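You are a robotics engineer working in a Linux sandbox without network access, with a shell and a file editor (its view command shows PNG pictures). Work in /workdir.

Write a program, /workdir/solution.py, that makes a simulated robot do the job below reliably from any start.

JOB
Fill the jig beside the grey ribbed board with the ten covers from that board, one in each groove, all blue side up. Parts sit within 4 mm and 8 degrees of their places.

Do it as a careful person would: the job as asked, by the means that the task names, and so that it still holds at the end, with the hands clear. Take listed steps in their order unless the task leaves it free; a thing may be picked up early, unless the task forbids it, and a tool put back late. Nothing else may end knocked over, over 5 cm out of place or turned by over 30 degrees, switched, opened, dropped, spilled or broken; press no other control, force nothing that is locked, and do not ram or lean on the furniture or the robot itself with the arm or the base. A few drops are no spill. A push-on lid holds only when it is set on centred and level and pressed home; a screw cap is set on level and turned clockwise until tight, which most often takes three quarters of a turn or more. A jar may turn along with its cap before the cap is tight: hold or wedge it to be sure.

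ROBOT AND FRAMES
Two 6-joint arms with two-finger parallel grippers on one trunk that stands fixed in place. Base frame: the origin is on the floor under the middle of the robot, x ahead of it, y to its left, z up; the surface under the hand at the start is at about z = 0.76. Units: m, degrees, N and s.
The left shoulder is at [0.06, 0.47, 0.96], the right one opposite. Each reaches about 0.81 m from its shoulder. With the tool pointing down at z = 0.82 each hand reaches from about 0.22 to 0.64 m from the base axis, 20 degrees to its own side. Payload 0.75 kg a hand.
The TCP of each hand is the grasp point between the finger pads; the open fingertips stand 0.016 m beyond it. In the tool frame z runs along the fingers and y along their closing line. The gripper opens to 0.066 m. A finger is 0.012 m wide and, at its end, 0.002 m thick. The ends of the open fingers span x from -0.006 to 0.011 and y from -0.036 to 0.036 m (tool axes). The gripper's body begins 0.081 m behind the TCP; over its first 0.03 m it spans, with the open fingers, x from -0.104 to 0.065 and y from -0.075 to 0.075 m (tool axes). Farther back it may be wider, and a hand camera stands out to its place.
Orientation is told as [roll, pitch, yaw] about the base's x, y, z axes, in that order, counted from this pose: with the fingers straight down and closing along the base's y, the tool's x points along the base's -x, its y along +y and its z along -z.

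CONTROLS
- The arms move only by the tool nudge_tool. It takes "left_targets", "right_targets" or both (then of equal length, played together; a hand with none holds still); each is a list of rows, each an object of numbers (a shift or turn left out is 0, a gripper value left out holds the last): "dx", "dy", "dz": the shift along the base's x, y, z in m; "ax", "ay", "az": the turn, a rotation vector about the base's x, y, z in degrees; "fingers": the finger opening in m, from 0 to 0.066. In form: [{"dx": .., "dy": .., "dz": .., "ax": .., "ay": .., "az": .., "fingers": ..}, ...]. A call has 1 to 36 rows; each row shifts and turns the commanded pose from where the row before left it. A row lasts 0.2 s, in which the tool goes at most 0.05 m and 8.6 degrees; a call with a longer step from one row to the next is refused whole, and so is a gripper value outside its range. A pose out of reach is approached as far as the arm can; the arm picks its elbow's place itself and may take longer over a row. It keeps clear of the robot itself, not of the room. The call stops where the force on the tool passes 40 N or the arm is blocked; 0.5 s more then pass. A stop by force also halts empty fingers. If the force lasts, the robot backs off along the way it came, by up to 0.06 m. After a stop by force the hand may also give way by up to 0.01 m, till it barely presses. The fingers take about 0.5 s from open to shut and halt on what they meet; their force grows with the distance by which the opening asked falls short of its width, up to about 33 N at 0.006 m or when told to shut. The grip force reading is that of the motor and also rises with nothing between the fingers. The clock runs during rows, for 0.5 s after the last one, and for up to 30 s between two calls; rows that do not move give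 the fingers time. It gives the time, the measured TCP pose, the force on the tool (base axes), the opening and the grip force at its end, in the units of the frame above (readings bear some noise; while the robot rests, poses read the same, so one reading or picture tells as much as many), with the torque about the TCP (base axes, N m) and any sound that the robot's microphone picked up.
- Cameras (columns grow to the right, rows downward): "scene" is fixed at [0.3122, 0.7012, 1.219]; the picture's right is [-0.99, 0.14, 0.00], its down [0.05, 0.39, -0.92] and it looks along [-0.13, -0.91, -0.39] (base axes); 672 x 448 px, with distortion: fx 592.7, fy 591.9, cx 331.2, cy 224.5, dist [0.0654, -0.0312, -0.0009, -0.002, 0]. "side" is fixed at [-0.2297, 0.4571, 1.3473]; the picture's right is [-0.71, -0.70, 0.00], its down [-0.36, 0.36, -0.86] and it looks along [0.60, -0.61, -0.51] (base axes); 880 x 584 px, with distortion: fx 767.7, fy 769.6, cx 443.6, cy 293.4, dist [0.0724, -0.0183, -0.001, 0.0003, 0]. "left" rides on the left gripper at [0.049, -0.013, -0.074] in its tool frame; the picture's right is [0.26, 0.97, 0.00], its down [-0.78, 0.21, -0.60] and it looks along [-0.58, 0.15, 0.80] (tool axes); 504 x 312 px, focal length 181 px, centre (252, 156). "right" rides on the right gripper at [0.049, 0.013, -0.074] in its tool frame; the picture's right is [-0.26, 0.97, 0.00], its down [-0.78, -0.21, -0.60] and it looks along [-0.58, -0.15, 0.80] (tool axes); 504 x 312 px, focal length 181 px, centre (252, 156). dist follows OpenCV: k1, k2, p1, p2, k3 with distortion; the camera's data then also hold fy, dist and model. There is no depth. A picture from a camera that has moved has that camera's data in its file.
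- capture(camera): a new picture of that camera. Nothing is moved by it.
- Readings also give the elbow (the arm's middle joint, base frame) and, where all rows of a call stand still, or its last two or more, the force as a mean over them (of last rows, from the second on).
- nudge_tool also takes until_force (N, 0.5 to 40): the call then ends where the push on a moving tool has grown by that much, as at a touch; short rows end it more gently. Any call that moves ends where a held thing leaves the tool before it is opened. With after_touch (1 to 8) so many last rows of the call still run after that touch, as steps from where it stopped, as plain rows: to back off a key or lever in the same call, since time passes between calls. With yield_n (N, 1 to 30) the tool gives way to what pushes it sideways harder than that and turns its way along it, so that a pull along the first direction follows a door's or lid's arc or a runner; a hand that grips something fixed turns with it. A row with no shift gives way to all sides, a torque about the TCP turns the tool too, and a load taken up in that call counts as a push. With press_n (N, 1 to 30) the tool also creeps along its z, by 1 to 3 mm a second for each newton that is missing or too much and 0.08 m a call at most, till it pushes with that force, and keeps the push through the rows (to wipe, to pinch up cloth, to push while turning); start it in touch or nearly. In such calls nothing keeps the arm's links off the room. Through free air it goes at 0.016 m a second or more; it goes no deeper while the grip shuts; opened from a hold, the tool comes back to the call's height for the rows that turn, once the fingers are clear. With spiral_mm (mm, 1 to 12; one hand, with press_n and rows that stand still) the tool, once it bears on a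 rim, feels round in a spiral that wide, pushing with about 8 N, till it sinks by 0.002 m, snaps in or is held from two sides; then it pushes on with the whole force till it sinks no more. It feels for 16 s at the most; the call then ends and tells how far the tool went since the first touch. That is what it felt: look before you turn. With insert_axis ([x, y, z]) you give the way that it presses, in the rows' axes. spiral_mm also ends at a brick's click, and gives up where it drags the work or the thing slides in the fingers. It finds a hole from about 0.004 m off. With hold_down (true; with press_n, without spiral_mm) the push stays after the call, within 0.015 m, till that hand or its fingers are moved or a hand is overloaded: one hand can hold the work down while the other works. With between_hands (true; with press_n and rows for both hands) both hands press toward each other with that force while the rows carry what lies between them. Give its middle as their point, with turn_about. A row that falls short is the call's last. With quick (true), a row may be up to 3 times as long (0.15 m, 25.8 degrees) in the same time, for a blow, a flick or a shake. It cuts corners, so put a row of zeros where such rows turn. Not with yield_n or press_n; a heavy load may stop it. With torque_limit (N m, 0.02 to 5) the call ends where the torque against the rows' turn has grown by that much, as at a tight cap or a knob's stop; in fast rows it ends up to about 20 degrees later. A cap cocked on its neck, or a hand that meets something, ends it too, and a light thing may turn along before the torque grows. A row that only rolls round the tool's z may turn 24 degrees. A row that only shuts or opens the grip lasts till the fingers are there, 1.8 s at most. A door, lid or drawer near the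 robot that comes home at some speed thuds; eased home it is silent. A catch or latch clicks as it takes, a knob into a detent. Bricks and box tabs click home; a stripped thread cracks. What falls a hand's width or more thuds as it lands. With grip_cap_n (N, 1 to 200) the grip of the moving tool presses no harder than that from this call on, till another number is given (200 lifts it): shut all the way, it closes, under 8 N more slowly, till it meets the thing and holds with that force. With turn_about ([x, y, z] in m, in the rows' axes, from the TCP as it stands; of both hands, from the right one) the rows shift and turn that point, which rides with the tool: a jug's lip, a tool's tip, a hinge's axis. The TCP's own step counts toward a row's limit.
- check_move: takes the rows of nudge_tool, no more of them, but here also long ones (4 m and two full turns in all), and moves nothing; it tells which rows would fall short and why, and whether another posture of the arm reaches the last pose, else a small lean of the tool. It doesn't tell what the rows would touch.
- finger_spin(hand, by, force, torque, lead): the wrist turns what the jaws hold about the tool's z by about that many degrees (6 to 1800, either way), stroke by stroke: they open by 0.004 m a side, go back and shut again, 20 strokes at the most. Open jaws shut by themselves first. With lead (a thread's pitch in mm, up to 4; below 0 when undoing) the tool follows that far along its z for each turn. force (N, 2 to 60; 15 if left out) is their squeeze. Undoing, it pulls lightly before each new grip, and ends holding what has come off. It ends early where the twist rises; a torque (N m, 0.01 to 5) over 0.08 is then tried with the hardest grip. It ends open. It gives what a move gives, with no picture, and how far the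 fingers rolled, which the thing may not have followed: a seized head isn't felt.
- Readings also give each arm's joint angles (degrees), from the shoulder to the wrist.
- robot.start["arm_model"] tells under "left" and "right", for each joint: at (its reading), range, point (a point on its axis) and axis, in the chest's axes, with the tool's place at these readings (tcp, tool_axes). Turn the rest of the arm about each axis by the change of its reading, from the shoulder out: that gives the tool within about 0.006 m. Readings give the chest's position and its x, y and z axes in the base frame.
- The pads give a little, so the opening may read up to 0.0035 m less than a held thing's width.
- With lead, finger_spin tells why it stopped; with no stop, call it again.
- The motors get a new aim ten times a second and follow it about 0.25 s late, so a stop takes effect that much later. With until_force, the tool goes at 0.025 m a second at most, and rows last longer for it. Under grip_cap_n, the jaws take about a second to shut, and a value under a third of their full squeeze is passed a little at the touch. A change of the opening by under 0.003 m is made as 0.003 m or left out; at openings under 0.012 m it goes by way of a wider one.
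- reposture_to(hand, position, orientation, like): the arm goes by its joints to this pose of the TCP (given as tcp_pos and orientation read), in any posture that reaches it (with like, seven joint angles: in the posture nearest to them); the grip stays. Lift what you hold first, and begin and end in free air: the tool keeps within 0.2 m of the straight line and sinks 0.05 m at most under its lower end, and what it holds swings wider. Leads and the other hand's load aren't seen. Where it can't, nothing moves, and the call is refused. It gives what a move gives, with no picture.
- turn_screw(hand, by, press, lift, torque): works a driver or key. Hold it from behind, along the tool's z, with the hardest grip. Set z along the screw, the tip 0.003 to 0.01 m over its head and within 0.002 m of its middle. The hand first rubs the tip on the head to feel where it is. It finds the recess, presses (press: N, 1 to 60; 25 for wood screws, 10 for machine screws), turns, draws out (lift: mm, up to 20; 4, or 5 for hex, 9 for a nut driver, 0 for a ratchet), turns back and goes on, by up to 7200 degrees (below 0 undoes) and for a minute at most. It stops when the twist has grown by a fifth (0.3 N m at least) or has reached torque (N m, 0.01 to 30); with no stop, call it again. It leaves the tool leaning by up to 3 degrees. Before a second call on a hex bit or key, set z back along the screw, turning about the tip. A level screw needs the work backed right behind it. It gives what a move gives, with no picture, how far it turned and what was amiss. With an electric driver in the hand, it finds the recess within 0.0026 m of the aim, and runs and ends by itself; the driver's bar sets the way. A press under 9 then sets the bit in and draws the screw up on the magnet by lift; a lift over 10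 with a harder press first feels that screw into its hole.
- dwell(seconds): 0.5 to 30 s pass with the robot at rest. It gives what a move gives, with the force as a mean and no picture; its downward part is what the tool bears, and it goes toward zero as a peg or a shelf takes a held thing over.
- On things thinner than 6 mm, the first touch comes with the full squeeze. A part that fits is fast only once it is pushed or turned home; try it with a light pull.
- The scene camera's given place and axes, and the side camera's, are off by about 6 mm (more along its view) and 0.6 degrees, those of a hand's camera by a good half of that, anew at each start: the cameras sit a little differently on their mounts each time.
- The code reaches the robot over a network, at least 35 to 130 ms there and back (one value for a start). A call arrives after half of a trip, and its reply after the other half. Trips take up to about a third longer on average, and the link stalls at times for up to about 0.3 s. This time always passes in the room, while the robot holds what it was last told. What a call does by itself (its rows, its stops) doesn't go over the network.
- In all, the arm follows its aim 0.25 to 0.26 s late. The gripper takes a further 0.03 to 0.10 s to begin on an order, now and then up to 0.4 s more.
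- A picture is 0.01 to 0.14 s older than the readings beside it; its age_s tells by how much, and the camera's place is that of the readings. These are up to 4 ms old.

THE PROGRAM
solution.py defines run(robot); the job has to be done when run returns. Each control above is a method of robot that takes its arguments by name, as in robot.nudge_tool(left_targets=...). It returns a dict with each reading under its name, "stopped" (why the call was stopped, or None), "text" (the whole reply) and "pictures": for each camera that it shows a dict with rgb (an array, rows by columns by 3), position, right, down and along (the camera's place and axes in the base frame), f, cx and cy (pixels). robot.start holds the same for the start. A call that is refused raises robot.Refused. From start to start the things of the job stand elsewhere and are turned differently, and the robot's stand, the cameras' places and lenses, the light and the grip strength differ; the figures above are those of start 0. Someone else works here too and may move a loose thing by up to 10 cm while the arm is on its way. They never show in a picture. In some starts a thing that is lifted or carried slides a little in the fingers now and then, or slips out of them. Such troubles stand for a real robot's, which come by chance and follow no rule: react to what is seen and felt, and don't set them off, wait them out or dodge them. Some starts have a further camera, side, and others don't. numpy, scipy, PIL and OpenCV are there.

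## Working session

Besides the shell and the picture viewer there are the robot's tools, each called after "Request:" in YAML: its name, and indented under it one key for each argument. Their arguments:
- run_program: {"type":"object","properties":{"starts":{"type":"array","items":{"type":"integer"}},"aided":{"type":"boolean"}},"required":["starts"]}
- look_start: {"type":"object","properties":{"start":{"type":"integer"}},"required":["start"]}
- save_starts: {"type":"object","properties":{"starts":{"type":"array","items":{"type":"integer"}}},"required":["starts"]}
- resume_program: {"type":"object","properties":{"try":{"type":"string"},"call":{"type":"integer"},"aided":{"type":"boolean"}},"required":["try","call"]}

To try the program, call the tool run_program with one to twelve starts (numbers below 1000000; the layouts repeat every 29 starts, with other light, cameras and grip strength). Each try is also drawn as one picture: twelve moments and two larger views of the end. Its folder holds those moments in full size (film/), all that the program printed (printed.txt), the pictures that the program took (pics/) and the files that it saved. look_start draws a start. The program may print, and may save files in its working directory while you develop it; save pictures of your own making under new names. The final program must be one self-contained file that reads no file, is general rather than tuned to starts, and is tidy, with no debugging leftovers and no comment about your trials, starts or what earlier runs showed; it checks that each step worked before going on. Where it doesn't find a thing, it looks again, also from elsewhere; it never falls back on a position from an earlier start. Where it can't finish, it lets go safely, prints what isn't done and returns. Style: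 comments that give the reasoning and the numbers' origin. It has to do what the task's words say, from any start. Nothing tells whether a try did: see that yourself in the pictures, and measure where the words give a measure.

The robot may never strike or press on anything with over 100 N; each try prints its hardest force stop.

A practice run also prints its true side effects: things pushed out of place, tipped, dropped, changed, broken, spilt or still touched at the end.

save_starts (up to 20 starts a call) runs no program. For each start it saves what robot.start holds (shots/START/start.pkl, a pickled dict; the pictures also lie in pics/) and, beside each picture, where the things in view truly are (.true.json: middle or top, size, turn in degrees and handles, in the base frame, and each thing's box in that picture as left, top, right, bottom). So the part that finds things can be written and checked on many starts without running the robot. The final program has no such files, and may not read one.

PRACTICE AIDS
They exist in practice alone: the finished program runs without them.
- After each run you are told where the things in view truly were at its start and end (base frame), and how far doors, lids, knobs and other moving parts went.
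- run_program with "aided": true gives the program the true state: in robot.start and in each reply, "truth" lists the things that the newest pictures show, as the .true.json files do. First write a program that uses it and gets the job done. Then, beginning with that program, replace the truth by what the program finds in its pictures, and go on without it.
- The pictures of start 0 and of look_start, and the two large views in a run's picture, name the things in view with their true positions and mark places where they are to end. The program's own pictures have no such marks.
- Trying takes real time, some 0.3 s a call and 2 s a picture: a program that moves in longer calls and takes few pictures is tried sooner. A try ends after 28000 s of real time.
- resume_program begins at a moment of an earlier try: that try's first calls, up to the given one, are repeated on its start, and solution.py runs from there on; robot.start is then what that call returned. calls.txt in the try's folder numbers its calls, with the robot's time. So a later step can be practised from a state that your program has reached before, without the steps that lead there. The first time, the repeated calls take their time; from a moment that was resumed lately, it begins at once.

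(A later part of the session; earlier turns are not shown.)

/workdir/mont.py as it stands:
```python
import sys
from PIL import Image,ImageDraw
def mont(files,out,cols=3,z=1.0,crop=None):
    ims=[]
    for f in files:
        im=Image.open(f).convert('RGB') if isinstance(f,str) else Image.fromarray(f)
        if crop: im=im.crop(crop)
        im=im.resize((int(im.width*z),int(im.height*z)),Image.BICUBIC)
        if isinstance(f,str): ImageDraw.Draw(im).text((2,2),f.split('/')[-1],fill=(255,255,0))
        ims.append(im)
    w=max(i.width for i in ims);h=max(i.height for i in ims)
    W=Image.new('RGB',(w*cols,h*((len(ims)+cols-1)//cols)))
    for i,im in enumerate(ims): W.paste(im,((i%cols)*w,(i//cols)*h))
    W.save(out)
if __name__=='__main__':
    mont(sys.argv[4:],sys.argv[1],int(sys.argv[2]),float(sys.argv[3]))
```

```bash
cd /workdir && sed -n 1,380p src/50_job*
```

```text
# ---------------------------------------------------------------------------
# The job
# ---------------------------------------------------------------------------

HOVER = 25 * MM          # the last look before a grip or a release is taken from this far
PICK_WIDTH = 24 * MM     # 5 mm to spare on each side, and the neighbours are 26 mm away
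RELEASE_WIDTH = 15.5 * MM  # the least that is over 3 mm more than a grip; smaller changes aren't made directly
FINGER_ROOM = 2.7 * MM   # under the fingertips as they let go: the pads end 1 mm beyond what shows of them
COMB_WIDTH = 26 * MM     # takes in a cover that has ridden up to the crest between two grooves
PRESS_WIDTH = 8 * MM     # both fingertips are on one cover's face
HANDOVER_WIDTH = 45 * MM
GRIP_OFFSET = 9 * MM     # off the middle: clear of the ribs, and with room for the other hand
HAND_GAP = 19 * MM       # between two hands on one cover; their fingertips are 10 mm wide
LEANS = np.arange(-30, 31, 5) * DEG   # about the closing line; 15 degrees give 55 mm more reach
MOST_PRESSES = 4
MOST_ROLL = 7.5 * DEG    # rolls are seen to about 3 degrees; up to 10 a cover rights itself, from 14 it stays
DETOUR = 25              # what putting a cover down and taking it up again counts, like degrees of lean
HALF_TURN = spin(z=np.pi)
BENCH = [np.array([x, y]) for x in (0.3, 0.45) for y in np.arange(-0.3, 0.31, 0.15)]   # places to search
MAT_SPOTS = [pose((x, y, TABLE), (0, 0, np.pi / 2))
             for x in np.arange(0.28, 0.44, 0.03) for y in np.arange(-0.09, 0.1, 0.03)]


class Cover:
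    """A cover whose frame lies in its rim, with z toward the side that the hand sees."""

    def __init__(self, T, blue):
        self.pose, self.blue = T, blue
        self.gripped_at = T     # for one in the fingers: where it was before it may have slid
        self.by_ends = False    # to be gripped so, instead of by its sides
        self.deep = False       # so far between the fingers that it would fall too far into its groove
        self.set_aside = False  # to be put down, so that the hand is free to look round

    def corners(self):
        depth = -COVER_THICK if self.blue else COVER_THICK
        return apply(self.pose, [[x, y, z] for x in (-33 * MM, 33 * MM) for y in (-7 * MM, 7 * MM) for z in (0, depth)])


def grasp(blue, lean, offset=GRIP_OFFSET):
    """The tip's pose in a cover's frame. The pads have to span the 2.3 mm of straight wall at the rim,
    but in the jig each millimetre beyond that adds to the cover's fall."""
    depth = 2.5 * MM - 2.5 * MM * abs(np.sin(lean)) if blue else 1.2 * MM
    return shift(offset, 0, -depth) @ FINGERS_DOWN @ spin(y=lean)


def grasps(blue):
    return np.array([grasp(blue, lean) for lean in LEANS])


def end_grasp(lean):
    """The same for a grip by the two ends, with the fingertips' lower corners on the centre line."""
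    return spin(z=np.pi / 2) @ FINGERS_DOWN @ spin(y=lean) @ shift(np.clip(lean / (10 * DEG), -1, 1) * 3 * MM)


def both_ways(poses):
    """Each pose, and next to it the same turned by half a turn."""
    return np.array([T @ turn for T in poses for turn in (np.eye(4), HALF_TURN)]).reshape(-1, 4, 4)


def within(T, half, points):
    return (np.abs(apply(inv(T), points)[..., :2]) < half).all(-1)


def distance(T, point):
    return np.linalg.norm(T[:2, 3] - point[:2])


def fingertips(tip, width, inner=COVER_HALF[1] + MM):
    """Points under the ends of both fingers, on their way from this opening in to a cover's sides."""
    return apply(tip, [[x, side * y, 0] for x in np.linspace(-4.6 * MM, 5.5 * MM, 5) for side in (1, -1)
                       for y in np.linspace(inner, width / 2 + 3 * MM, 4)])


class Job:
    def __init__(self, robot):
        self.robot = robot
        self.left, self.right = self.arms = Arm(robot, "left"), Arm(robot, "right")
        self.board = self.jig = None
        self.loose = []                # covers that lie about; those on the board move with it
        self.filled = np.zeros(len(GROOVES), bool)    # with a cover, blue side up
        self.askew = np.zeros(len(GROOVES), bool)     # which is rolled
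        self.presses = np.zeros(len(GROOVES), int)
        self.parked = set()
        self.taken_spots = []          # resting places that turned out not to be free
        self.misses = []               # (arm, place) of grips that failed
        self.views = []                # the last inspection's pictures, each with the jig's pose in it
        self.phantoms = []             # places where what looked like a cover from afar wasn't one
        self.stock_taken = False
        self.last_place = np.array([0.33, 0.0])   # where the hand was at the last setback

    def other(self, arm):
        return self.right if arm is self.left else self.left

    def park(self, arm):
        if arm not in self.parked:
            arm.pass_through(shift(0.31, 0.38 * arm.outward, 1.0) @ FINGERS_DOWN)
            self.parked.add(arm)

    def use(self, arm):
        """The arms share the middle of the bench, so only one works there at a time."""
        self.park(self.other(arm))
        self.parked.discard(arm)

    # What lies where

    def on_board(self, T):
        return within(self.board, BOARD_HALF + 10 * MM, T[:3, 3])

    def on_jig(self, T):
        return self.jig is not None and within(self.jig, JIG_HALF, T[:3, 3])

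    def sunk(self, T):
        """Whether a cover at T lies lengthwise in a groove."""
        return within(self.jig, [6 * MM, JIG_HALF[1] - 9 * MM], T[:3, 3]) and abs(np.sin(heading(T) - heading(self.jig))) < 0.14

    def hide_jig(self, picture):
        """Orange covers are told by their outline, which the jig's own edges would mimic."""
        picture.hide(apply(self.jig, list(itertools.product(*zip(-JIG_HALF - MM, JIG_HALF + MM), (0, TABLE - JIG_TOP)))))

    def seat(self, groove):
        return self.jig @ shift(0, GROOVES[groove], SEAT)

    def ground(self, points, without=None):
        """The height of what lies under each point, leaving out a cover at the given pose."""
        height = np.full(points.shape[:-1], TABLE)
        height[within(self.board, BOARD_HALF, points)] = TABLE + 3 * MM
        for x in (-57, -19, 19, 57):
            height[within(self.board @ shift(x * MM), [2.5 * MM, 96 * MM], points)] = BOARD_TOP
        if self.jig is not None:
            height[within(self.jig, JIG_HALF, points)] = JIG_TOP
            for groove in np.flatnonzero(self.filled):
                height[within(self.seat(groove), COVER_HALF + MM, points)] = JIG_TOP + SEAT
        for cover in self.loose:
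            if cover is not without:
                under = within(cover.pose, COVER_HALF, points)
                height[under] = np.maximum(height[under], cover.pose[2, 3] + (0 if cover.blue else COVER_THICK))
        return height

    def resting(self, picture, T, blue, without):
        """The pose of a cover seen at T if it rests on what lies under it: it bridges the
        two supports, one on each side of its middle, that hold the middle highest."""
        T = pose(T[:3, 3], (0, 0, heading(T)))
        s = np.arange(0.5, 28, 1) * MM
        ahead, behind = (self.ground(apply(T, np.outer(s * side, [1, 0, 0])), without) for side in (1, -1))
        slope = (ahead[:, None] - behind) / (s[:, None] + s)
        middle = behind + slope * s - 0.002 * np.abs(slope)
        best = np.unravel_index(middle.argmax(), middle.shape)
        return picture.along_ray(T, middle[best] + blue * COVER_THICK) @ spin(y=-np.arctan(slope[best]))

    def measure(self, picture, T, blue, without=None):
        """The cover at about pose T, or None if no cover's outline is there."""
        for _ in range(2):
            fit = fit_cover(picture, self.resting(picture, T, blue, without), blue,
                            picture.spread(4 * MM, 6 * DEG, 0.5 * MM, 1 * DEG))
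            T = fit.pose
        note("    cover", blue, T[:3, 3] / MM, round(heading(T) / DEG), fit.count, round(fit.share, 2))  # DEV
        # A cover fills 40 % of this rectangle; the edge of an orange jig fills far more.
        alone = blue or picture.shares(T, COVER_HALF + 6 * MM)[3] < 0.58
        return Cover(T, blue) if fit.count >= 18 and fit.share > 0.65 and alone else None

    def gather(self, picture, around, half, wanted, colours=(True, False)):
        """Note the covers in a rectangle that aren't known yet."""
        for blue in colours:
            for T in spot_covers(picture, flat(around, BOARD_TOP + 2 * MM), half, blue):
                cover = wanted(T) and self.measure(picture, T, blue)
                if cover and self.is_new(cover.pose):
                    self.loose.append(cover)

    def is_new(self, T):
        phantom = sum(distance(T, place) < 10 * MM for place in self.phantoms) >= 2 and not self.on_board(T)
        return not phantom and not any(within(known.pose, [25 * MM, 9 * MM], T[:3, 3])
                                       and abs(np.sin(heading(T) - heading(known.pose))) < 0.35 for known in self.loose)

    def missing(self):
        return len(GROOVES) - self.filled.sum() - len(self.loose)

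    def see_board(self, arm, picture, point, radius):
        if self.board is None:
            riders, fits = [], find_boards(picture, shift(*point), radius, 90, [])
        else:
            riders = [cover for cover in self.loose if self.on_board(cover.pose)]
            parts = [resting_part(inv(self.board) @ cover.pose, cover.blue) for cover in riders
                     if abs(cover.pose[2, 3] - BOARD_TOP - cover.blue * COVER_THICK) < MM and cover.pose[2, 2] > np.cos(2 * DEG)]
            fits = find_boards(picture, shift(*point) @ spin(z=heading(self.board)), radius, 45, parts)
        if not fits:
            return False
        board = flat(arm.level(picture, max(fits, key=lambda fit: fit.count), BOARD_TOP), BOARD_TOP)
        for cover in riders:
            cover.pose = board @ inv(self.board) @ cover.pose
        self.board = board
        note("  board", board[:3, 3] / MM, round(heading(board) / DEG, 1))  # DEV
        return True

    def see_jig(self, arm, picture, point, radius):
        """Other jigs stand on the bench too: ours is the empty one nearest the board, and is then followed."""
        if self.jig is None:
            last = self.board
            fits = [fit for fit in find_jigs(picture, shift(*point), radius, 90, [])
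                    if picture.shares(fit.pose, JIG_HALF - 8 * MM)[2] < 0.05]
        else:
            last, parts = self.jig, [seated_part(groove) for groove in np.flatnonzero(self.filled & ~self.askew)]
            fits = [fit for fit in find_jigs(picture, shift(*point) @ spin(z=heading(last)), radius, 60, parts)
                    if distance(fit.pose, last[:2, 3]) < 0.16]
        if not fits:
            return False
        fit = max(fits, key=lambda fit: fit.count - 0.5 * distance(fit.pose, last[:2, 3]) / MM)
        self.jig = flat(arm.level(picture, fit, JIG_TOP), JIG_TOP)
        note("  jig", self.jig[:3, 3] / MM, round(heading(self.jig) / DEG, 1))  # DEV
        return True

    def track_board(self, arm, picture):
        """From close by: where the board was, or where someone has moved it."""
        return any(self.see_board(arm, picture, self.board[:2, 3], radius) for radius in (0.04, 0.13))

    def track_jig(self, arm, picture):
        return any(self.see_jig(arm, picture, self.jig[:2, 3], radius) for radius in (0.04, 0.13))

    def overview(self, point, height, arm=None):
        """A picture from above a point. The fingers hide least just ahead of the camera."""
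        arm = arm or (self.left if point[1] > 0 else self.right)
        self.use(arm)
        ahead = np.array([min(point[0], 0.47), point[1]]) - arm.shoulder[:2]
        tips = arm.shoulder[:2] + unit(ahead) * min(np.linalg.norm(ahead) - 0.35 * height, 0.51)
        view = pose((*tips, TABLE + height), (0, 0, np.arctan2(ahead[1], ahead[0]))) @ FINGERS_DOWN
        arm.go(view, None if arm.held else OPEN)
        return arm, self.look(arm)

    def seek(self, see, guess, arm=None):
        """Look for the board or the jig where it should be, then farther and farther from there.
        An arm that is given holds a cover, and keeps it low."""
        for point in [guess] + sorted(BENCH, key=lambda point: np.linalg.norm(point - guess)):
            viewer, picture = self.overview(point, 0.12 if arm else 0.23, arm)
            if see(viewer, picture, point, 0.15):
                return picture
        raise Setback("the board or the jig isn't to be seen")

    def point_at(self, place, offset, back):
        """The arm and the tip's pose, in the frame of a place, that point at it with least effort."""
        options = [(arm, lean, turn @ shift(offset) @ FINGERS_DOWN @ spin(y=lean) @ shift(z=-back))
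                   for arm in self.arms for turn in (np.eye(4), HALF_TURN) for lean in LEANS]
        arm, _, tip = min(options, key=lambda option: option[0].effort(place @ option[2]) + abs(option[1]) / DEG)
        self.use(arm)
        return arm, tip

    def view_jig(self, along, back):
        """A picture of the jig from over a point along it, with its middle in the part that the fingers leave free."""
        for _ in range(3):
            arm, tip = self.point_at(self.jig @ shift(y=along), 15 * MM, back)
            arm.go(self.jig @ shift(y=along) @ tip, OPEN)
            picture, was = arm.look(), self.jig
            if not self.track_jig(arm, picture):
                self.seek(self.see_jig, self.jig[:2, 3])
            elif distance(self.jig, was[:2, 3]) < 0.03:
                return picture
        raise Setback("the jig isn't to be seen from close above")

    def inspect_jig(self):
        """Which grooves are filled, and which covers are rolled; any other cover there counts as loose."""
        def rolls(picture, grooves):
            """A row for each groove: the roll weighted by its sureness, and that weight."""
            found = np.zeros((len(GROOVES), 2))
            for groove in grooves:
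                roll, doubt = fit_roll(picture, self.jig, groove) or (0, np.inf)
                found[groove] = roll / doubt ** 2, 1 / doubt ** 2
            return found

        self.filled[:] = self.askew[:] = False
        self.loose = [cover for cover in self.loose if not (cover.blue and self.on_jig(cover.pose))]
        self.views = [(self.view_jig(0, 0.1), self.jig)]
        picture = copy.deepcopy(self.views[0][0])
        blue = np.array([picture.shares(self.seat(groove), COVER_HALF - [6 * MM, 2 * MM])[2] for groove in range(len(GROOVES))])
        seen = rolls(picture, np.flatnonzero(blue > 0.5))
        self.filled = seen[:, 1] > 0
        for groove in np.flatnonzero(self.filled):
            picture.hide(Cover(self.seat(groove), True).corners())
        self.gather(picture, self.jig, JIG_HALF + 10 * MM, lambda T: not self.on_board(T), [True])
        # Other blue that lies lengthwise in a groove is a cover that is rolled, or half hidden by one that is.
        self.loose = [cover for cover in self.loose if not (cover.blue and self.sunk(cover.pose))]
        tipped = [groove for groove in self.grooves() if blue[groove] > 0.3]
        # A roll shows best at a slant, so each half of the jig is seen from over the other.
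        for end in (-1, 1):
            self.views.append((self.view_jig(end * 40 * MM, 0.04), self.jig))
            seen += rolls(self.views[-1][0], np.flatnonzero(self.filled & (end * GROOVES < 0)))
        self.askew = np.abs(seen[:, 0]) > MOST_ROLL * seen[:, 1]
        self.filled[tipped] = self.askew[tipped] = True
        note(" filled", self.filled.astype(int), "askew", np.flatnonzero(self.askew), "rolls", seen[:, 0] / np.maximum(seen[:, 1], 1e-9) / DEG)  # DEV

    def take_stock(self):
        """Find all ten covers: in the jig, on the board, or else on the mat."""
        self.loose = []
        if self.jig is not None:
            self.inspect_jig()
        # The hand's cameras see the bench in front of the robot from about its middle.
        guess = np.array([0.36, 0.08]) if self.board is None else self.board[:2, 3]
        picture = self.seek(self.see_board, guess)
        if distance(self.board, guess) > 0.05:
            picture = self.seek(self.see_board, self.board[:2, 3])
        self.gather(picture, self.board, BOARD_HALF + 10 * MM, self.on_board)
        if self.jig is None:
            self.seek(self.see_jig, self.board[:2, 3] - [0, 0.18])

        if self.missing() > 0:
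            if not self.views:
                self.inspect_jig()
            self.search()
        self.stock_taken = True
        note(" stock", len(self.loose), self.filled.sum(), [(c.blue, (c.pose[:3, 3] / MM).round()) for c in self.loose if not self.on_board(c.pose)])  # DEV

    def search(self):
        """Look for covers that have fallen: orange side up on the jig, where they hardly show, or on the mat."""
        def search_jig(least):
            for T in spot_on_jig(self.views, np.eye(4), JIG_HALF, 90, least):
                T = self.jig @ T
                if self.missing() > 0 and self.on_jig(T) and self.is_new(T):
                    self.loose.append(Cover(T, False))

        search_jig(0.6)   # an empty jig stays under this
        for point in [self.last_place] + sorted(BENCH, key=lambda point: np.linalg.norm(point - self.last_place)):
            if self.missing() <= 0:
                return
            arm, picture = self.overview(point, 0.16)
            margin = 0 if self.see_jig(arm, picture, self.jig[:2, 3], 0.04) else 15 * MM
            self.hide_jig(picture)

            # Covers in trays and other jigs aren't ours: a stray one has mat round it.
            def stray(T):
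                return (not self.on_board(T) and not within(self.jig, JIG_HALF + margin, T[:3, 3])
                        and picture.shares(T, COVER_HALF + 12 * MM)[1] > 0.25)

            self.gather(picture, shift(*point), np.full(2, 0.13), stray)
        search_jig(0.12)   # in glare a cover gives no more

    def look(self, arm):
        """A picture. If the hand holds a cover, its place in the fingers is measured anew, as it may slide."""
        picture = arm.look()
        if arm.held:
            expected = picture.tip @ arm.held.gripped_at
            pivot = inv(arm.held.gripped_at)[:3, 3] * [1, 0, 0]
            # The jaws fix the cover across; it can only slide and swing between them.
            spread = [5 * MM, 0.4 * MM, (2.5 if arm.held.deep else 1.2) * MM, 1 * DEG, 4 * DEG, 0.7 * DEG]
            fits = [fit_cover(picture, expected, arm.held.blue, spread, expected @ shift(x * MM) @ spin(y=a * DEG), pivot)
                    for x, a in ((0, 0), (-5, 0), (5, 0), (0, -10), (0, 10))]
            fit = max(fits, key=lambda fit: fit.count + 2 * (fit is fits[0]))
            note("   held", gap(np.eye(4), inv(expected) @ fit.pose) / np.repeat([MM, DEG], 3), "tip in cover", inv(inv(picture.tip) @ fit.pose)[:3, 3] / MM, fit.count, round(fit.share, 2), fit.doubt / np.repeat([MM, DEG], 3))  # DEV
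            if fit.count >= 15:
                arm.held.pose = inv(picture.tip) @ fit.pose
                slid = gap(expected, fit.pose)
                if np.linalg.norm(slid[:3]) > 2.5 * MM or np.linalg.norm(slid[3:]) > 4 * DEG:
                    arm.held.gripped_at = arm.held.pose
            picture.hide(apply(picture.tip, arm.held.corners()))
        return picture

    # Planning

    def grooves(self):
        """The grooves that are still empty and have nothing lying over them."""
        def free(groove):
            line = apply(self.seat(groove), np.outer(np.linspace(-30, 30, 13) * MM, [1, 0, 0]))
            return not any(within(cover.pose, COVER_HALF + 5 * MM, line).any() for cover in self.loose)

        return [groove for groove in np.flatnonzero(~self.filled) if free(groove)]

    def spots(self):
        """Free resting places for a cover: on the board's ribs, or on the mat."""
        def free(T):
            area = apply(T, [[x * MM, y * MM, 0] for x in range(-42, 43, 7) for y in range(-24, 25, 6)])
            return self.ground(area).max() <= T[2, 3] + MM and all(distance(T, spot) > 0.02 for spot in self.taken_spots)

        slots = [self.board @ shift(x, y) for x in ROWS for y in SLOTS]
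        return [T for T in slots + MAT_SPOTS if free(T)]

    def to_grooves(self, arm, grips):
        """The effort for each free groove, both ways round (rows), and each grip (columns)."""
        return arm.effort(both_ways([self.seat(groove) for groove in self.grooves()])[:, None] @ grips)

    def to_spots(self, arm, grips, spots):
        """The same for resting places, counting in the way from there to the jig with the better arm."""
        places, onward = both_ways(spots)[:, None] @ shift(z=COVER_THICK), np.full(len(spots), 2e3)
```

```bash
cd /workdir && sed -n 381,735p src/50_job*; cat src/90_dev.py inj.py
```

```text
        for helper in self.arms:
            rest = self.to_grooves(helper, grasps(True)).min(0, initial=1e3) + np.abs(LEANS) / DEG
            ways = (helper.effort(places @ grasps(True)) + rest).reshape(-1, 2 * len(LEANS))
            onward = np.minimum(onward, ways.min(1))
        # On the ribs the fingertips have more room than on the mat.
        on_mat = places[:, 0, 2, 3] < BOARD_TOP
        return arm.effort(places @ grips) + (DETOUR + np.repeat(onward, 2) + 5 * on_mat)[:, None]

    def onward(self, arm):
        """For each lean, the effort from a blue cover in this hand to the jig."""
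        grips = grasps(True)
        ways = np.vstack([self.to_grooves(arm, grips), self.to_spots(arm, grips, self.spots())])
        return ways.min(0, initial=3e3) + np.abs(LEANS) / DEG

    def choose(self):
        """The easiest cover to deal with next, with the arm, the way round and the lean to take it."""
        onward = {arm: self.onward(arm) for arm in self.arms}
        options = []
        for cover in self.loose:
            # One that lies over the jig is in the way of the others.
            urgency = 500 * within(self.jig, JIG_HALF + 5 * MM, cover.pose[:3, 3])
            missed = [arm for arm, place in self.misses if distance(cover.pose, place) < 0.02]
            # With no room beside it, a cover is taken by its ends. Every third try is made the other way.
            cramped = self.sunk(cover.pose) or min(grip[0] for grip in self.side_grips(cover, 0)) > 2.2 * MM
            cover.by_ends = cramped != (len(missed) % 3 == 2)
            grips = np.array([end_grasp(lean) for lean in LEANS]) if cover.by_ends else grasps(cover.blue)
            for arm in self.arms:
                rest = onward[arm] if cover.blue else np.abs(LEANS) / DEG + 4 * DETOUR + onward[self.other(arm)].min()
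                ways = both_ways([cover.pose])
                effort = arm.effort(ways[:, None] @ grips) + rest
                way, lean = np.unravel_index(effort.argmin(), effort.shape)
                options.append((effort[way, lean] + 30 * missed.count(arm) - urgency, arm, cover, ways[way], LEANS[lean]))
        effort, arm, cover, cover.pose, lean = min(options, key=lambda option: option[0])
        if effort == np.inf:
            raise Setback("no loose cover is within reach")
        note("choose", arm.side, cover.blue, cover.pose[:3, 3] / MM, round(heading(cover.pose) / DEG), "lean", round(lean / DEG), "effort", round(effort))  # DEV
        return arm, cover, lean

    # Handling

    def lacking(self, cover, tip, width):
        """By how much the fingertips would have to be higher to clear what lies round a cover."""
        points = fingertips(tip, width, COVER_HALF[0 if width == OPEN else 1] + MM)
        return max((self.ground(points, cover) + 0.4 * MM - points[:, 2]).max(), 0)

    def side_grips(self, cover, lean):
        """Grips along a cover, each as what it lacks, the tip's pose and the opening."""
        tips = [cover.pose @ grasp(cover.blue, lean, offset) for offset in np.arange(-24, 25, 3) * MM]
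        return [(self.lacking(cover, tip, width), tip, width) for tip in tips for width in (PICK_WIDTH, PICK_WIDTH - 5 * MM)]

    def clear_grip(self, cover, lean, last=None):
        """A grip and an opening with which the fingertips touch nothing but the cover; at best the last one."""
        if cover.by_ends:
            # A groove keeps a cover within 2 mm of its middle.
            centring = -0.6 * (inv(self.jig) @ cover.pose)[0, 3] * self.sunk(cover.pose) * self.jig[:3, 0]
            tip = shift(*centring) @ cover.pose @ shift(z=-2.5 * MM if cover.blue else -1.2 * MM) @ end_grasp(lean)
            return shift(z=self.lacking(cover, tip, OPEN)) @ tip, OPEN
        best = cover.pose @ grasp(cover.blue, lean) if last is None else last
        rise, tip, width = min(self.side_grips(cover, lean), key=lambda grip: (
            grip[0] + 0.04 * (abs((grip[1] - best)[:3, 3] @ cover.pose[:3, 0]) + PICK_WIDTH - grip[2])))
        return shift(z=min(rise, 2 * MM)) @ tip, width

    def find_again(self, arm, cover):
        """Measure a cover from just above it, with the hand levelled by what the cover lies on."""
        picture = arm.look()
        if self.on_board(cover.pose):
            if not self.track_board(arm, picture):
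                raise Setback("the board isn't where it was")
        elif within(self.jig, JIG_HALF + 40 * MM, cover.pose[:3, 3]):
            on_jig = inv(self.jig) @ cover.pose
            if self.track_jig(arm, picture):
                cover.pose = self.jig @ on_jig
            elif self.on_jig(cover.pose):
                raise Setback("the jig isn't where it was")
        if self.on_jig(cover.pose) and not cover.blue:
            near = spot_on_jig([(picture, self.jig)], inv(self.jig) @ cover.pose, np.full(2, 12 * MM), 20, 0.15)
            seen = near and Cover(self.resting(picture, self.jig @ near[0], False, cover), False)
            note("    on jig", near and (near[0][:3, 3] / MM, round(heading(near[0]) / DEG)))  # DEV
        else:
            if not cover.blue:
                self.hide_jig(picture)
            near = spot_covers(picture, cover.pose, np.full(2, 20 * MM), cover.blue, 30)
            seen = self.measure(picture, min(near, key=lambda T: distance(T, cover.pose[:2, 3]), default=cover.pose),
                                cover.blue, cover)
        if not seen:
            self.phantoms.append(cover.pose[:2, 3])
            raise Setback("a cover isn't where it was")
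        cover.pose = seen.pose
        return picture

    def feel_height(self, arm, cover, tip, width):
        """Where pictures don't give the hand's height, touch the ground with the fingers on both sides of the cover."""
        def room(tip):
            points = fingertips(tip, width, width / 2)
            return (points[:, 2] - self.ground(points, cover)).min()

        for beyond in (3 * MM, 6 * MM, 9 * MM):
            arm.press(shift(z=-room(tip) - beyond) @ tip, width)
            note("  felt", beyond / MM, room(arm.tip) / MM)  # DEV
            if room(arm.tip) > 1.8 * MM - beyond:
                arm.lift -= room(arm.tip)
                arm.doubt, arm.levelled_at = np.array([0.4 * MM, arm.doubt[1]]), arm.tip
                break
        arm.withdraw([0, 0, HOVER])

    def pick(self, arm, cover, lean):
        self.use(arm)
        self.misses.append((arm, cover.pose[:2, 3]))
        felt, deeper = False, 0.0
        tip, width = self.clear_grip(cover, lean)
        for _ in range(8):
            arm.go(shift(z=HOVER) @ tip, width)
            was = cover.pose
            picture = self.find_again(arm, cover)
            tip, width = self.clear_grip(cover, lean, cover.pose @ inv(was) @ tip)
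            away = gap(shift(z=HOVER) @ tip, arm.tip)
            note("  away", away / np.repeat([MM, DEG], 3))  # DEV
            if np.linalg.norm(away[:3]) > 10 * MM or np.linalg.norm(away[3:]) > 8 * DEG:
                continue
            if picture.doubt[0] > 1.1 * MM and not felt:
                self.feel_height(arm, cover, tip, width)
                felt = True
                continue
            arm.settle(shift(z=-deeper) @ tip, [2 * MM, (0.8 if cover.by_ends else 1.5) * MM, 0.6 * MM], width)
            arm.set_fingers(0.0)
            note("  shut", arm.width, apply(inv(tip), arm.tip[:3, 3]) / MM)  # DEV
            # The hand may rise while the fingers shut, which leaves them too high on the cover.
            if arm.grips_cover() and (deeper or arm.tip[2, 3] < tip[2, 3] + 1.2 * MM):
                break
            arm.set_fingers(width)
            arm.withdraw([0, 0, HOVER])
            if deeper:
                raise Setback("the fingers don't close on a cover")
            deeper = 1.2 * MM
        else:
            raise Setback("the hand doesn't get above the cover")
        self.loose.remove(cover)
        arm.held = (Cover if cover.by_ends else centred)(inv(arm.tip) @ cover.pose, cover.blue)
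        if within(self.jig, JIG_HALF + 20 * MM, cover.pose[:3, 3]) and not self.on_board(cover.pose):
            arm.held.set_aside, self.stock_taken = True, False   # it may have hidden others in the jig
        arm.withdraw([0, 0, HOVER])
        self.misses.pop()
        self.look(arm)

    def release_pose(self, arm, place):
        """The tip's pose that holds the cover right over a place, with it and the fingertips just clear."""
        tip = place @ inv(arm.held.pose)
        points = fingertips(tip, RELEASE_WIDTH)
        return shift(z=max((self.ground(points) + FINGER_ROOM - points[:, 2]).max(), MM)) @ tip

    def let_go(self, arm):
        arm.held = None
        arm.set_fingers(RELEASE_WIDTH if arm.width < RELEASE_WIDTH else OPEN)
        arm.withdraw([0, 0, HOVER])

    def fill(self, arm, groove, way):
        """Only 2 mm are left between seated covers, too little for a finger. So the cover is let go
        with its belly in the groove's mouth and the fingertips just above its neighbours."""
        def target():
            return self.release_pose(arm, self.seat(groove) @ (HALF_TURN if way else np.eye(4)))

        note("fill", arm.side, groove, way)  # DEV
        arm.go(shift(z=HOVER) @ target())
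        for attempt in range(9):
            if not self.track_jig(arm, self.look(arm)):
                raise Setback("the jig isn't where it was")
            tip = target()
            if arm.effort(tip, FULL_REACH) == np.inf:
                return
            miss = gap(np.eye(4), inv(self.seat(groove)) @ arm.tip @ inv(tip) @ self.seat(groove))
            note("  miss", miss / np.repeat([MM, DEG], 3), "fall", round(((tip @ arm.held.pose)[2, 3] - JIG_TOP - SEAT) / MM, 1))  # DEV
            if (np.abs(miss) < np.r_[2 * MM, 1.1 * MM, 0.8 * MM, 4 * DEG, 4 * DEG, 1.5 * DEG] * (1 + attempt / 10)).all():
                break
            if np.linalg.norm(miss[:2]) > 12 * MM or np.linalg.norm(miss[3:]) > 8 * DEG:
                arm.go(shift(z=HOVER) @ tip)
            elif not arm.settle(tip, [1.6 * MM, 0.8 * MM, 0.6 * MM]) and arm.tip[2, 3] > tip[2, 3] + 1.2 * MM:
                raise Setback("something is in the way over a groove")
        else:
            raise Setback("the cover doesn't come to its groove")
        self.let_go(arm)
        self.filled[groove] = True
        picture = arm.look()
        if not self.track_jig(arm, picture):
            raise Setback("the jig doesn't look as it should")
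        for near in np.flatnonzero(self.filled & (np.abs(GROOVES - GROOVES[groove]) < 20 * MM)):
            if near == groove or picture.shares(self.seat(near), COVER_HALF)[0] > 0.7:
                roll, doubt = fit_roll(picture, self.jig, near) or (np.inf, 0)
                if abs(roll) > MOST_ROLL + 1.5 * doubt and self.presses[near] < MOST_PRESSES:
                    raise Setback("a cover may not lie level in its groove")

    def straighten(self, groove):
        """Friction keeps a rolled cover so. The fingers close just above its neighbours, which pushes its
        raised edge back into the groove; then both fingertips, side by side on its face, press it level."""
        note("straighten", groove)  # DEV
        self.presses[groove] += 1
        arm, tip = self.point_at(self.seat(groove), 0, 0)
        tip = shift(z=-fingertips(tip, PRESS_WIDTH)[:, 2].min()) @ tip
        for height in (HOVER, 10 * MM):
            arm.go(self.seat(groove) @ shift(z=height) @ tip, COMB_WIDTH)
            if not self.track_jig(arm, arm.look()):
                raise Setback("the jig isn't where it was")
        arm.settle(self.seat(groove) @ shift(z=2 * MM) @ tip, [3 * MM, 0.8 * MM, 0.5 * MM])
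        arm.set_fingers(COMB_WIDTH / 2)
        note("  combed", arm.width, apply(inv(self.seat(groove) @ tip), arm.tip[:3, 3]) / MM)  # DEV
        arm.look()  # DEV
        arm.settle(self.seat(groove) @ shift(z=6 * MM) @ tip, [3 * MM, 0.6 * MM, MM], PRESS_WIDTH)
        arm.press(self.seat(groove) @ shift(z=-2 * MM) @ tip, PRESS_WIDTH)
        note("  pressed", apply(inv(self.seat(groove) @ tip), arm.tip[:3, 3]) / MM)  # DEV
        arm.withdraw([0, 0, HOVER])

    def put_down(self, arm, spot):
        """Leave the cover on a resting place, from where either arm can take it."""
        def place():
            return spot @ shift(z=arm.held.blue * COVER_THICK)

        note("put", arm.side, spot[:3, 3] / MM)  # DEV
        arm.go(shift(z=HOVER) @ place() @ inv(arm.held.pose))
        picture = self.look(arm)
        if self.on_board(spot):
            on_board = inv(self.board) @ spot
            if not self.track_board(arm, picture):
                self.seek(self.see_board, self.board[:2, 3], arm)
                return
            spot = self.board @ on_board
            if distance(place() @ inv(arm.held.pose), arm.tip[:2, 3]) > 15 * MM:
                return
            _, _, blue, orange = picture.shares(spot, COVER_HALF + [3 * MM, 12 * MM])
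            free = blue + orange < 0.1
        else:
            self.track_board(arm, picture) or self.track_jig(arm, picture)
            _, mat, blue, _ = picture.shares(spot, COVER_HALF + [8 * MM, 14 * MM])
            free = mat + blue > 0.9 and mat > 0.3
        if not free:
            self.taken_spots.append(spot[:2, 3])
            return
        cover = Cover(place(), arm.held.blue)
        arm.settle(self.release_pose(arm, cover.pose), [2 * MM, 2 * MM, MM])
        self.let_go(arm)
        self.loose.append(cover)

    def turn_over(self, giver):
        """The hands meet level and face to face, so the taker gets the cover from its blue side."""
        taker = self.other(giver)
        self.parked.clear()
        note("turn over", giver.side)  # DEV
        # 0.14 m up, the grippers' bodies clear the bench by 0.06 m.
        meeting = shift(0.35, np.clip(self.board[1, 3], -0.02, 0.12), TABLE + 0.14) @ spin(x=-np.pi / 2)
        if giver is self.right:
            meeting = meeting @ spin(y=np.pi)
        giver.go(meeting @ inv(giver.held.pose))
        self.look(giver)
        face = giver.tip @ giver.held.pose @ spin(y=np.pi)
        offset = np.clip(HAND_GAP - inv(giver.held.pose)[0, 3], GRIP_OFFSET, 20 * MM)
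        # Seen against the other hand, the cover's distance is only known to 5 mm, so reach well past it.
        grip = grasp(True, 0, offset) @ shift(z=7.5 * MM)

        taker.go(face @ grip @ shift(z=-0.1), HANDOVER_WIDTH)
        spread = np.array([15 * MM, 15 * MM, 12 * MM, 3 * DEG, 4 * DEG, 6 * DEG])
        for stand_off in (60 * MM, 25 * MM):
            taker.settle(face @ grip @ shift(z=-stand_off), np.full(3, 5 * MM), back=30 * MM)
            picture = taker.look()
            starts = spot_covers(picture, face, np.full(2, 30 * MM), True, 18) + [face]
            fit = max((fit_cover(picture, face, True, spread, T) for T in starts), key=lambda fit: fit.count)
            note("  face", gap(np.eye(4), inv(face) @ fit.pose) / np.repeat([MM, DEG], 3), fit.count, round(fit.share, 2), fit.doubt / np.repeat([MM, DEG], 3))  # DEV
            if fit.count < 20 or fit.share < 0.6:
                raise Setback("the cover isn't to be seen in the other hand")
            face, spread = fit.pose, np.hypot(fit.doubt, np.repeat([3 * MM, 0.5 * DEG], 3))
        taker.settle(face @ grip, [2 * MM, 1.2 * MM, 1.2 * MM], back=30 * MM)
        held = centred(inv(taker.tip) @ face, True)
        taker.set_fingers(0.0)
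        if not taker.grips_cover():
            raise Setback("the second hand didn't close on the cover")
        giver.held, taker.held, held.deep = None, held, True
        giver.set_fingers(HANDOVER_WIDTH)
        giver.withdraw(-0.06 * giver.tip[:3, 2])
        self.use(taker)
        self.look(taker)

    def deliver(self, arm):
        if not (arm.held.blue or arm.held.set_aside):
            return self.turn_over(arm)
        self.use(arm)
        grip, spots = inv(arm.held.pose)[None], self.spots()
        direct, detour = self.to_grooves(arm, grip), self.to_spots(arm, grip, spots)
        if not (arm.held.deep or arm.held.set_aside) and direct.min(initial=np.inf) < detour.min(initial=np.inf):
            self.fill(arm, self.grooves()[direct.argmin() // 2], direct.argmin() % 2)
        elif detour.min(initial=np.inf) < np.inf:
            self.put_down(arm, both_ways(spots)[detour.argmin()])
        else:
            raise Setback("there is no place within reach for the cover")

    def back_off(self):
        """After a setback: the commands are set anew, and the hands draw back from whatever they are at."""
        reply = self.robot.dwell(seconds=0.5)
        for arm in self.arms:
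            arm.read(reply)
            arm.take_over()
        for arm in sorted(self.arms, key=lambda arm: arm.held is not None):
            if arm not in self.parked:
                level = arm.tip[2, 2] > -0.5
                if arm.held:
                    arm.held.set_aside = True
                else:
                    arm.set_fingers(HANDOVER_WIDTH if level else max(arm.width, RELEASE_WIDTH))
                arm.withdraw(-0.05 * arm.tip[:3, 2] if level else [0, 0, HOVER])

    def step(self):
        """Do the next thing; tells whether the job is done."""
        holder = next((arm for arm in self.arms if arm.held), None)
        askew = np.flatnonzero(self.askew & (self.presses < MOST_PRESSES))
        if holder:
            self.deliver(holder)
        elif not self.stock_taken:
            self.take_stock()
        elif len(askew):
            self.straighten(askew[0])
            self.inspect_jig()
        elif self.filled.all():
            self.inspect_jig()
            return self.filled.all() and not (self.askew & (self.presses < MOST_PRESSES)).any()
        elif self.loose:
            self.pick(*self.choose())
        else:
            raise Setback("a cover is missing")
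        return False

    def work(self):
        for arm in self.arms:
            arm.take_over()
        setbacks, upset = 0, False
        for _ in range(250):
            try:
                if upset:
                    self.back_off()
                    upset = False
                if self.step():
                    break
            except Setback as setback:
                print(f"Setback: {setback}.")
                self.stock_taken, upset, setbacks = False, True, setbacks + 1
                self.last_place = next((arm.tip[:2, 3] for arm in self.arms if arm not in self.parked), self.last_place)
                if setbacks > 24:
                    break
        for arm in self.arms:
            self.park(arm)
        print(f"{self.filled.sum()} of {len(GROOVES)} grooves are filled.")


def centred(T, blue):
    """A cover at T in the tip frame, once the jaws have shut on it: midway between them and square to them."""
    return Cover(shift(T[0, 3], 0, T[2, 3]) @ FINGERS_DOWN @ spin(y=np.arctan2(T[2, 0], -T[0, 0])), blue)


def run(robot):
    Job(robot).work()


import pickle as _pk, copy as _cp, time as _tm
np.set_printoptions(precision=1, suppress=True, linewidth=220)
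_SPY = []; INJECT = 0; DROPS = 3; SEED = 0
def note(*a): print(f'[{len(_SPY[0].log) if _SPY else 0}]', *a)
def trace(p):
    s = _SPY[0]; s.pics += 1
    s.log[-1][2]['state'] = dict(tip=p.tip.copy(), mount=p.mount.copy(), doubt=np.array(p.doubt))
    note('  picture', s.pics, s.log[-1][1]['camera'])
class Spy:
    """Development only: records calls and replies."""
    def __init__(s, r): s._r = r; s.log = []; s.start = r.start; s.Refused = r.Refused; s.pics = s.drops = 0; s.last = {k: v for k, v in r.start.items() if k != "pictures"}; s.rng = np.random.default_rng(int(abs(r.start["left_tcp_pos"][0] * 1e4 + r.start["right_tcp_pos"][1] * 7e5)) + SEED)
    def __getattr__(s, name):
        f = getattr(s._r, name)
        def call(**kw):
            side = 'left' if 'left_targets' in kw else 'right'
            rows = kw.get(side + '_targets', []); L = s.last
            k = s.rng.geometric(INJECT) if INJECT and s.drops < DROPS else 99
            if k <= len(rows) and len(rows) > 3 and 'fingers' not in rows[0] and .0085 < L[side + '_width'] < .015 and L[side + '_gripper_force'] > 5:
                rows = [dict(r) for r in rows[:k]]; rows[max(k - 2, 0)]['fingers'] = .02
                f(**{side + '_targets': rows}); d = f(**{side + '_targets': [dict(fingers=0)] * 3})
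                d['injected'] = True; s.drops += 1; note('inject')
                s.log.append((name, {side + '_targets': rows}, dict(L, pictures=None)))
            else: d = f(**kw)
            if 'left_width' in d: s.last = {k: v for k, v in d.items() if k != 'pictures'}
            e = {k: v for k, v in d.items() if k not in ('pictures',)}
            if d.get('pictures'):
                e['pictures'] = {c: dict(p, rgb=cv2.imencode('.png', p['rgb'])[1]) for c, p in d['pictures'].items()}
            s.log.append((name, _cp.deepcopy(kw), e)); return d
        return call
_run = run
def run(robot):
    spy = Spy(robot); _SPY[:] = [spy]
    try: _run(spy)
    except BaseException:
        import traceback; print(traceback.format_exc())
    finally:
        _pk.dump((spy.start, spy.log), open('log.pkl', 'wb'))
        print('cpu', _tm.process_time())
        print('\n' * 4000)
INJECT = .005
```

```bash
cd /workdir && ls runs | tail -12; cat sm.py; python3 sm.py 023 | cut -c1-260
```

```text
021_start13
021_start21
021_start27
021_start35
021_start6
022_start6
023_start1
023_start11
023_start14
023_start16
023_start3
023_start5
"""sm.py RUN.. : short account of runs; the last true state of the jig (aided)"""
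from dv import *
import glob,re
names=sorted(n.split('/')[1] for a in sys.argv[1:] for n in glob.glob(f'runs/{a}*'))
for name in names:
    txt=[l for l in open(f'runs/{name}/printed.txt').read().splitlines() if l.strip()]
    R=Run(name);jig=None;cov=None
    for n,kw,r in R.log:
        tr=r.get('truth') or []
        for t in tr:
            if 'number eight' in t['name']: jig=pose(t['centre'],(0,0,t['yaw']*DEG));cov=[t for t in tr if 'moulded' in t['name']]
    ok=None
    if cov:
        P=[(*(apply(inv(jig),t['centre'])/MM),t['tilt']) for t in cov];P=np.array([p for p in P if abs(p[0])<40 and abs(p[1])<90]).reshape(-1,4)
        ok=(len(P),'max x',np.abs(P[:,0]).max(initial=0).round(1),'z',P[:,2].max(initial=0).round(1),'tilt',P[:,3].max(initial=0))
    print('==',name,len(R.log),'calls',len(R.caps),'pics',*(ok or []))
    at=''
    for l in txt:
        m=re.match(r'\[(\d+)\]',l)
        if m: at=m[1]
        if not m or 'straighten' in l or 'inject' in l: print('  ',at,l[:150])
== 023_start1 382 calls 106 pics 10 max x 1.8 z 8.0 tilt 0.0
   118 [118] inject
   118 Setback: the right hand has lost its cover.
   133 [133] straighten 8
   159 [159] inject
   159 Setback: the right hand has lost its cover.
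   221 [221] inject
   221 Setback: the right hand has lost its cover.
   381 10 of 10 grooves are filled.
   381 cpu 33.335791192
== 023_start11 508 calls 131 pics 10 max x 2.3 z 8.0 tilt 0.0
   76 Setback: a cover isn't where it was.
   95 Setback: a cover isn't where it was.
   119 [119] inject
   119 Setback: the left hand has lost its cover.
   155 [155] inject
   155 Setback: the left hand has lost its cover.
   185 [185] inject
   185 Setback: the left hand has lost its cover.
   210 Setback: a pose is out of the right arm's reach.
   507 10 of 10 grooves are filled.
   507 cpu 46.553703316
== 023_start14 316 calls 93 pics 10 max x 3.2 z 8.0 tilt 0.0
   82 Setback: the right hand has lost its cover.
   97 [97] straighten 3
   143 [143] inject
   143 Setback: the left hand has lost its cover.
   171 [171] inject
   171 Setback: the left hand has lost its cover.
   212 Setback: the left hand has lost its cover.
   272 [272] inject
   272 Setback: the right hand has lost its cover.
   315 10 of 10 grooves are filled.
   315 cpu 31.606134984
== 023_start16 621 calls 160 pics 10 max x 1.6 z 8.0 tilt 0.0
   50 [50] inject
   50 Setback: the right hand has lost its cover.
   74 Setback: the left hand has lost its cover.
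   107 [107] inject
   107 Setback: the right hand has lost its cover.
   131 [131] inject
   131 Setback: the left hand has lost its cover.
   232 Setback: a cover may not lie level in its groove.
   284 Setback: the right hand has lost its cover.
   324 Setback: a pose is out of the left arm's reach.
   389 Setback: the right hand has lost its cover.
   425 Setback: the right hand has lost its cover.
   444 [444] straighten 3
   518 Setback: a cover isn't where it was.
   583 Setback: the right hand has lost its cover.
   619 10 of 10 grooves are filled.
   619 cpu 59.816777604
== 023_start3 471 calls 135 pics 10 max x 1.5 z 8.0 tilt 0.0
   23 [23] inject
   23 Setback: the right hand has lost its cover.
   89 [89] inject
   89 Setback: the right hand has lost its cover.
   214 [214] inject
   214 Setback: the right hand has lost its cover.
   278 Setback: a cover may not lie level in its groove.
   292 [292] straighten 4
   470 10 of 10 grooves are filled.
   470 cpu 44.795246801
== 023_start5 352 calls 105 pics 10 max x 1.8 z 8.0 tilt 0.0
   132 [132] inject
   132 Setback: the right hand has lost its cover.
   260 [260] inject
   260 Setback: the left hand has lost its cover.
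   329 [329] straighten 1
   351 10 of 10 grooves are filled.
   351 cpu 33.582792571
```

```bash
cd /workdir && grep . runs/023_start11/printed.txt | grep -v band | awk -F'[][]' '$2>=55 && $2<=100' | cut -c1-200; cat dv.py | head -60; cat tr.py th.py pv.py
```

```text
[57]   picture 17 left
[57]    held [ 0.5 -0.2  0.8  0.1  2.4  0. ] tip in cover [ 7.6  0.2 -1.2] 28 0.93 [0.8 0.2 1.  1.  2.7 0.5]
[57]    level 200 0.96 turn [ 0.6 -1. ] rise 3.2 tilt [ 0.7 -1.3] lift 2.2 doubt [0.6 0.4]
[57]   jig [ 406.2 -122.2  776. ] -37.0
[57] fill left 7 1
[59]   picture 18 left
[59]    held [ 0.2 -0.1  0.6  0.1  1.7 -0. ] tip in cover [ 7.9  0.1 -1.1] 30 1.0 [0.8 0.2 1.  1.  2.7 0.5]
[59]    level 190 0.96 turn [ 0.  -0.1] rise -0.3 tilt [ 0.7 -1.4] lift 1.9 doubt [0.4 0.3]
[59]   jig [ 406.1 -122.1  776. ] -37.0
[59]   miss [ 0.1  0.4 23.2  0.4  0.6  0.1] fall 4.0
[60]    settle 0 [-0.7  0.  -0.3]
[61]   picture 19 left
[61]    held [ 0.8 -0.1  1.1  0.1  2.4  0.2] tip in cover [ 7.4  0.1 -1.4] 30 1.0 [0.8 0.2 1.  1.  2.6 0.5]
[61]    level 174 0.83 turn [ 0.1 -0.2] rise -0.1 tilt [ 0.8 -1.6] lift 1.8 doubt [0.3 0.2]
[61]   jig [ 405.9 -122.2  776. ] -37.2
[61]   miss [-1.3  0.2 -0.   0.1 -0.7  0.6] fall 4.3
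[64]   picture 20 left
[64]    level 231 0.91 turn [-0.2  0.3] rise -0.2 tilt [ 0.5 -1.3] lift 1.6 doubt [0.2 0.2]
[64]   jig [ 405.9 -122.1  776. ] -36.9
[64]     roll 7 [ 0.4 -0.   0.1 -8.3 -0.2  1.1] 3.1 33 0.77
[64] choose left True [395.7 145.5 776. ] 81 lean 30 effort 41
[68]   picture 21 left
[68]    level 240 0.85 turn [-0.4  1.4] rise -2.3 tilt [0.1 0. ] lift -0.8 doubt [0.5 0.6]
[68]   board [429.6 103.1 771. ] 82.9
[68]     cover True [395.6 145.1 775.9] 81 51 0.88
[68]   away [ 1.5  0.2 -0.2 -0.7  0.6  0.5]
[69]    settle 0 [-0.1 -0.  -1.3]
[70]    settle 1 [ 0.1 -0.6 -1.5]
[71]    settle 2 [ 0.9  0.7 -1.3]
[72]   shut 0.0118 [ 1.1 -0.3 -1.1]
[76]   picture 22 left
[76]    level 190 0.69 turn [ 0.1 -0. ] rise 0.0 tilt [0.2 0. ] lift -0.8 doubt [0.4 0.5]
[76]   board [429.3 103.1 771. ] 82.9
[76]     cover True [395.5 144.6 775.9] 82 29 0.56
[85]   picture 23 right
[85]    level 162 0.88 turn [-0.7 -0.2] rise -1.0 tilt [-0.2 -0.8] lift -0.8 doubt [0.7 0.6]
[85]   jig [ 405.  -123.7  776. ] -36.1
[85]     roll 0 [ 0.6 -0.   0.1  6.   0.1 -0.2] 2.9 57 0.98
[85]     roll 1 [ 0.9  0.1 -0.   6.6  0.  -0.4] 2.9 57 0.98
[85]     roll 7 [ 1.2 -0.1 -0.   0.9 -0.2  0.5] 3.2 58 1.0
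[87]   picture 24 right
[87]    level 325 0.96 turn [0.  0.1] rise 0.6 tilt [-0.2 -0.7] lift -0.1 doubt [0.3 0.3]
[87]   jig [ 404.1 -123.5  776. ] -36.2
[87]     roll 7 [ 1.1 -0.2 -0.2  0.9 -0.3  0.4] 2.5 56 0.98
[89]   picture 25 right
[89]    level 281 0.98 turn [0.4 0.5] rise 0.4 tilt [ 0.2 -0.2] lift 0.2 doubt [0.3 0.3]
[89]   jig [ 404.2 -123.   776. ] -36.2
[89]     roll 0 [ 0.2  0.2 -0.2  1.3  0.   0. ] 1.9 44 1.0
[89]     roll 1 [ 0.5  0.2 -0.2  0.1 -0.2 -0.3] 2.1 47 1.0
[89]  filled [1 1 0 0 0 0 0 1 0 0] askew [] rolls [2.7 2.3 0.  0.  0.  0.  0.  0.9 0.  0. ]
[92]   picture 26 left
[92]    level 194 0.93 turn [ 0.3 -0.2] rise -0.5 tilt [ 0.5 -0.2] lift -1.3 doubt [1.4 0.4]
[92]   board [428.4 104.9 771. ] 82.9
[92]     cover True [507.7 131.9 775.9] 77 52 0.9
[92]     cover True [498.1  55.5 776.1] 78 46 0.79
[92]     cover True [460.5  62.3 776.2] 90 53 0.91
[92]     cover True [432.5 144.7 776.1] 84 51 0.88
[92]     cover True [394.8 146.5 776.2] 82 53 0.91
[92]     cover False [471.5 139.6 771. ] 81 56 0.97
[92]     cover False [384.5  71.6 771.1] 83 45 0.87
[92]  stock 7 3 []
[92] choose left True [432.5 144.7 776.1] 84 lean 30 effort 38
[95]   picture 27 left
[95]    level 246 0.88 turn [-0.2 -0. ] rise 0.2 tilt [ 0.3 -0.2] lift -1.1 doubt [0.3 0.4]
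[95]   board [430.1 103.4 771. ] 83.1
[95]     cover True [434.4 142.7 775.8] 84 28 0.61
"""offline helpers on top of the current sources"""
import pickle,sys
for _f in ('10_geom','30_vision','40_arm','50_job'): exec(open(f'/workdir/src/{_f}.py').read())
from mont import mont
np.set_printoptions(precision=2,suppress=True,linewidth=200)
QUIET=[True]
def note(*a):
    if not QUIET[0]: print(*a)
def trace(p): pass
class Run:
    def __init__(s,name):
        s.st,s.log=pickle.load(open(f'/workdir/runs/{name}/log.pkl','rb'))
        s.caps=[i for i,(n,kw,r) in enumerate(s.log) if n=='capture']
        s.gain={k:white_balance(s.st['pictures'][k]['rgb']) for k in ('left','right')}
    def width(s,i,side):
        for n,kw,r in s.log[i::-1]:
            if side+'_width' in r: return r[side+'_width']
        return s.st[side+'_width']
    def pic(s,k):
        i=s.caps[k-1];n,kw,r=s.log[i];side=kw['camera'];c=dict(r['pictures'][side]);c['rgb']=cv2.imdecode(c['rgb'],1);z=r['state']
        p=Picture(c,z['tip'],z['mount'],s.gain[side],s.width(i,side),z['doubt']);p.truth=r.get('truth');p.side=side;p.raw=c['rgb'];return p
def draw(pic,os,z=3,crop=None):
    im=cv2.resize(getattr(pic,'raw',pic.rgb.astype(np.uint8)),None,fx=z,fy=z,interpolation=cv2.INTER_CUBIC)
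    for o in os:
        for p in o['u']: cv2.circle(im,tuple(((p+.5)*z).clip(-1e4,1e4).astype(int).tolist()),1,(255,0,255),-1)
        for p,r in zip(o['tgt'],o['r']): cv2.circle(im,tuple(((p+.5)*z).astype(int).tolist()),1,(255,255,0) if abs(r)<.7 else (255,0,0),-1)
    if crop: im=im[crop[1]*z:crop[3]*z,crop[0]*z:crop[2]*z]
    return im
def cls(p):
    c=p.classes;return (c[...,:1]*128+c[...,1:2]*[-128,30,-128]+c[...,2:3]*[-128,-60,127]+c[...,3:]*[127,0,-128]).astype(np.uint8)
U=np.repeat([MM,DEG],3)
"""tr.py RUN: true cover poses in the jig frame whenever they change (aided runs)"""
from dv import *
R=Run(sys.argv[1]);last={};jig=None
for i,(n,kw,r) in enumerate(R.log):
    for t in r.get('truth') or []:
        if 'jig number eight' in t['name'] or (jig is None and 'jig' in t['name']): jig=pose(t['centre'],(0,0,t['yaw']*DEG))
    for t in r.get('truth') or []:
        if 'moulded' in t['name'] and jig is not None:
            x,y,z=apply(inv(jig),t['centre'])/MM
            if abs(x)<40 and abs(y)<90 and z<10.5:
                g=int(np.abs(GROOVES/MM-y).argmin());v=(round(float(x),1),round(float(y-GROOVES[g]/MM),1),round(float(z),1),t['yaw'],t['tilt'])
                if last.get(g)!=v: print(i+1,n,'groove',g,v);last[g]=v
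"""th.py RUN a b: the held cover's truth next to the readings"""
from dv import *
R=Run(sys.argv[1]);last=dict(R.st)
for i,(n,kw,r) in enumerate(R.log):
    last.update({k:v for k,v in r.items() if k.startswith(('left_','right_'))})
    if not int(sys.argv[2])<=i+1<=int(sys.argv[3]): continue
    side='left' if 'left_targets' in kw or 'left' in (kw.get('hand'),kw.get('camera')) else 'right'
    tcp=np.array(last[side+'_tcp_pos']);C=[t for t in r.get('truth') or [] if 'moulded' in t['name']]
    t=min(C,key=lambda t:np.linalg.norm(t['centre']-tcp),default=None)
    rows=kw.get(side+'_targets',[])
    print(i+1,n[:7],side[0],len(rows),rows[0].get('fingers','') if rows else '',r.get('t'),tcp*1e3,last[side+'_orientation'],last[side+'_width'],last[side+'_gripper_force'],t and (np.array(t['centre'])*1e3-tcp*1e3,t['yaw'],t['tilt']),(r.get('stopped') or '')[:60])
"""pv.py RUN n1 n2 ... : montage of the program's pictures (1-based)."""
import sys,pickle,cv2,numpy as np
from mont import mont
run=sys.argv[1]; st,log=pickle.load(open(f'runs/{run}/log.pkl','rb'))
P=[cv2.imdecode(r['pictures'][kw['camera']]['rgb'],1) for n,kw,r in log if n=='capture']
z=float(sys.argv[2]); ims=[]
for a in sys.argv[3:]:
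    im=P[int(a)-1].copy(); cv2.putText(im,a,(3,14),0,.5,(255,255,0),1); ims.append(im)
mont(ims,'v/pv.png',cols=min(len(ims),max(1,int(1600/(504*z)))),z=z)
```

```bash
cd /workdir && python3 pv.py 023_start11 1.5 21 22 27 28
```

```text
(no output)
```

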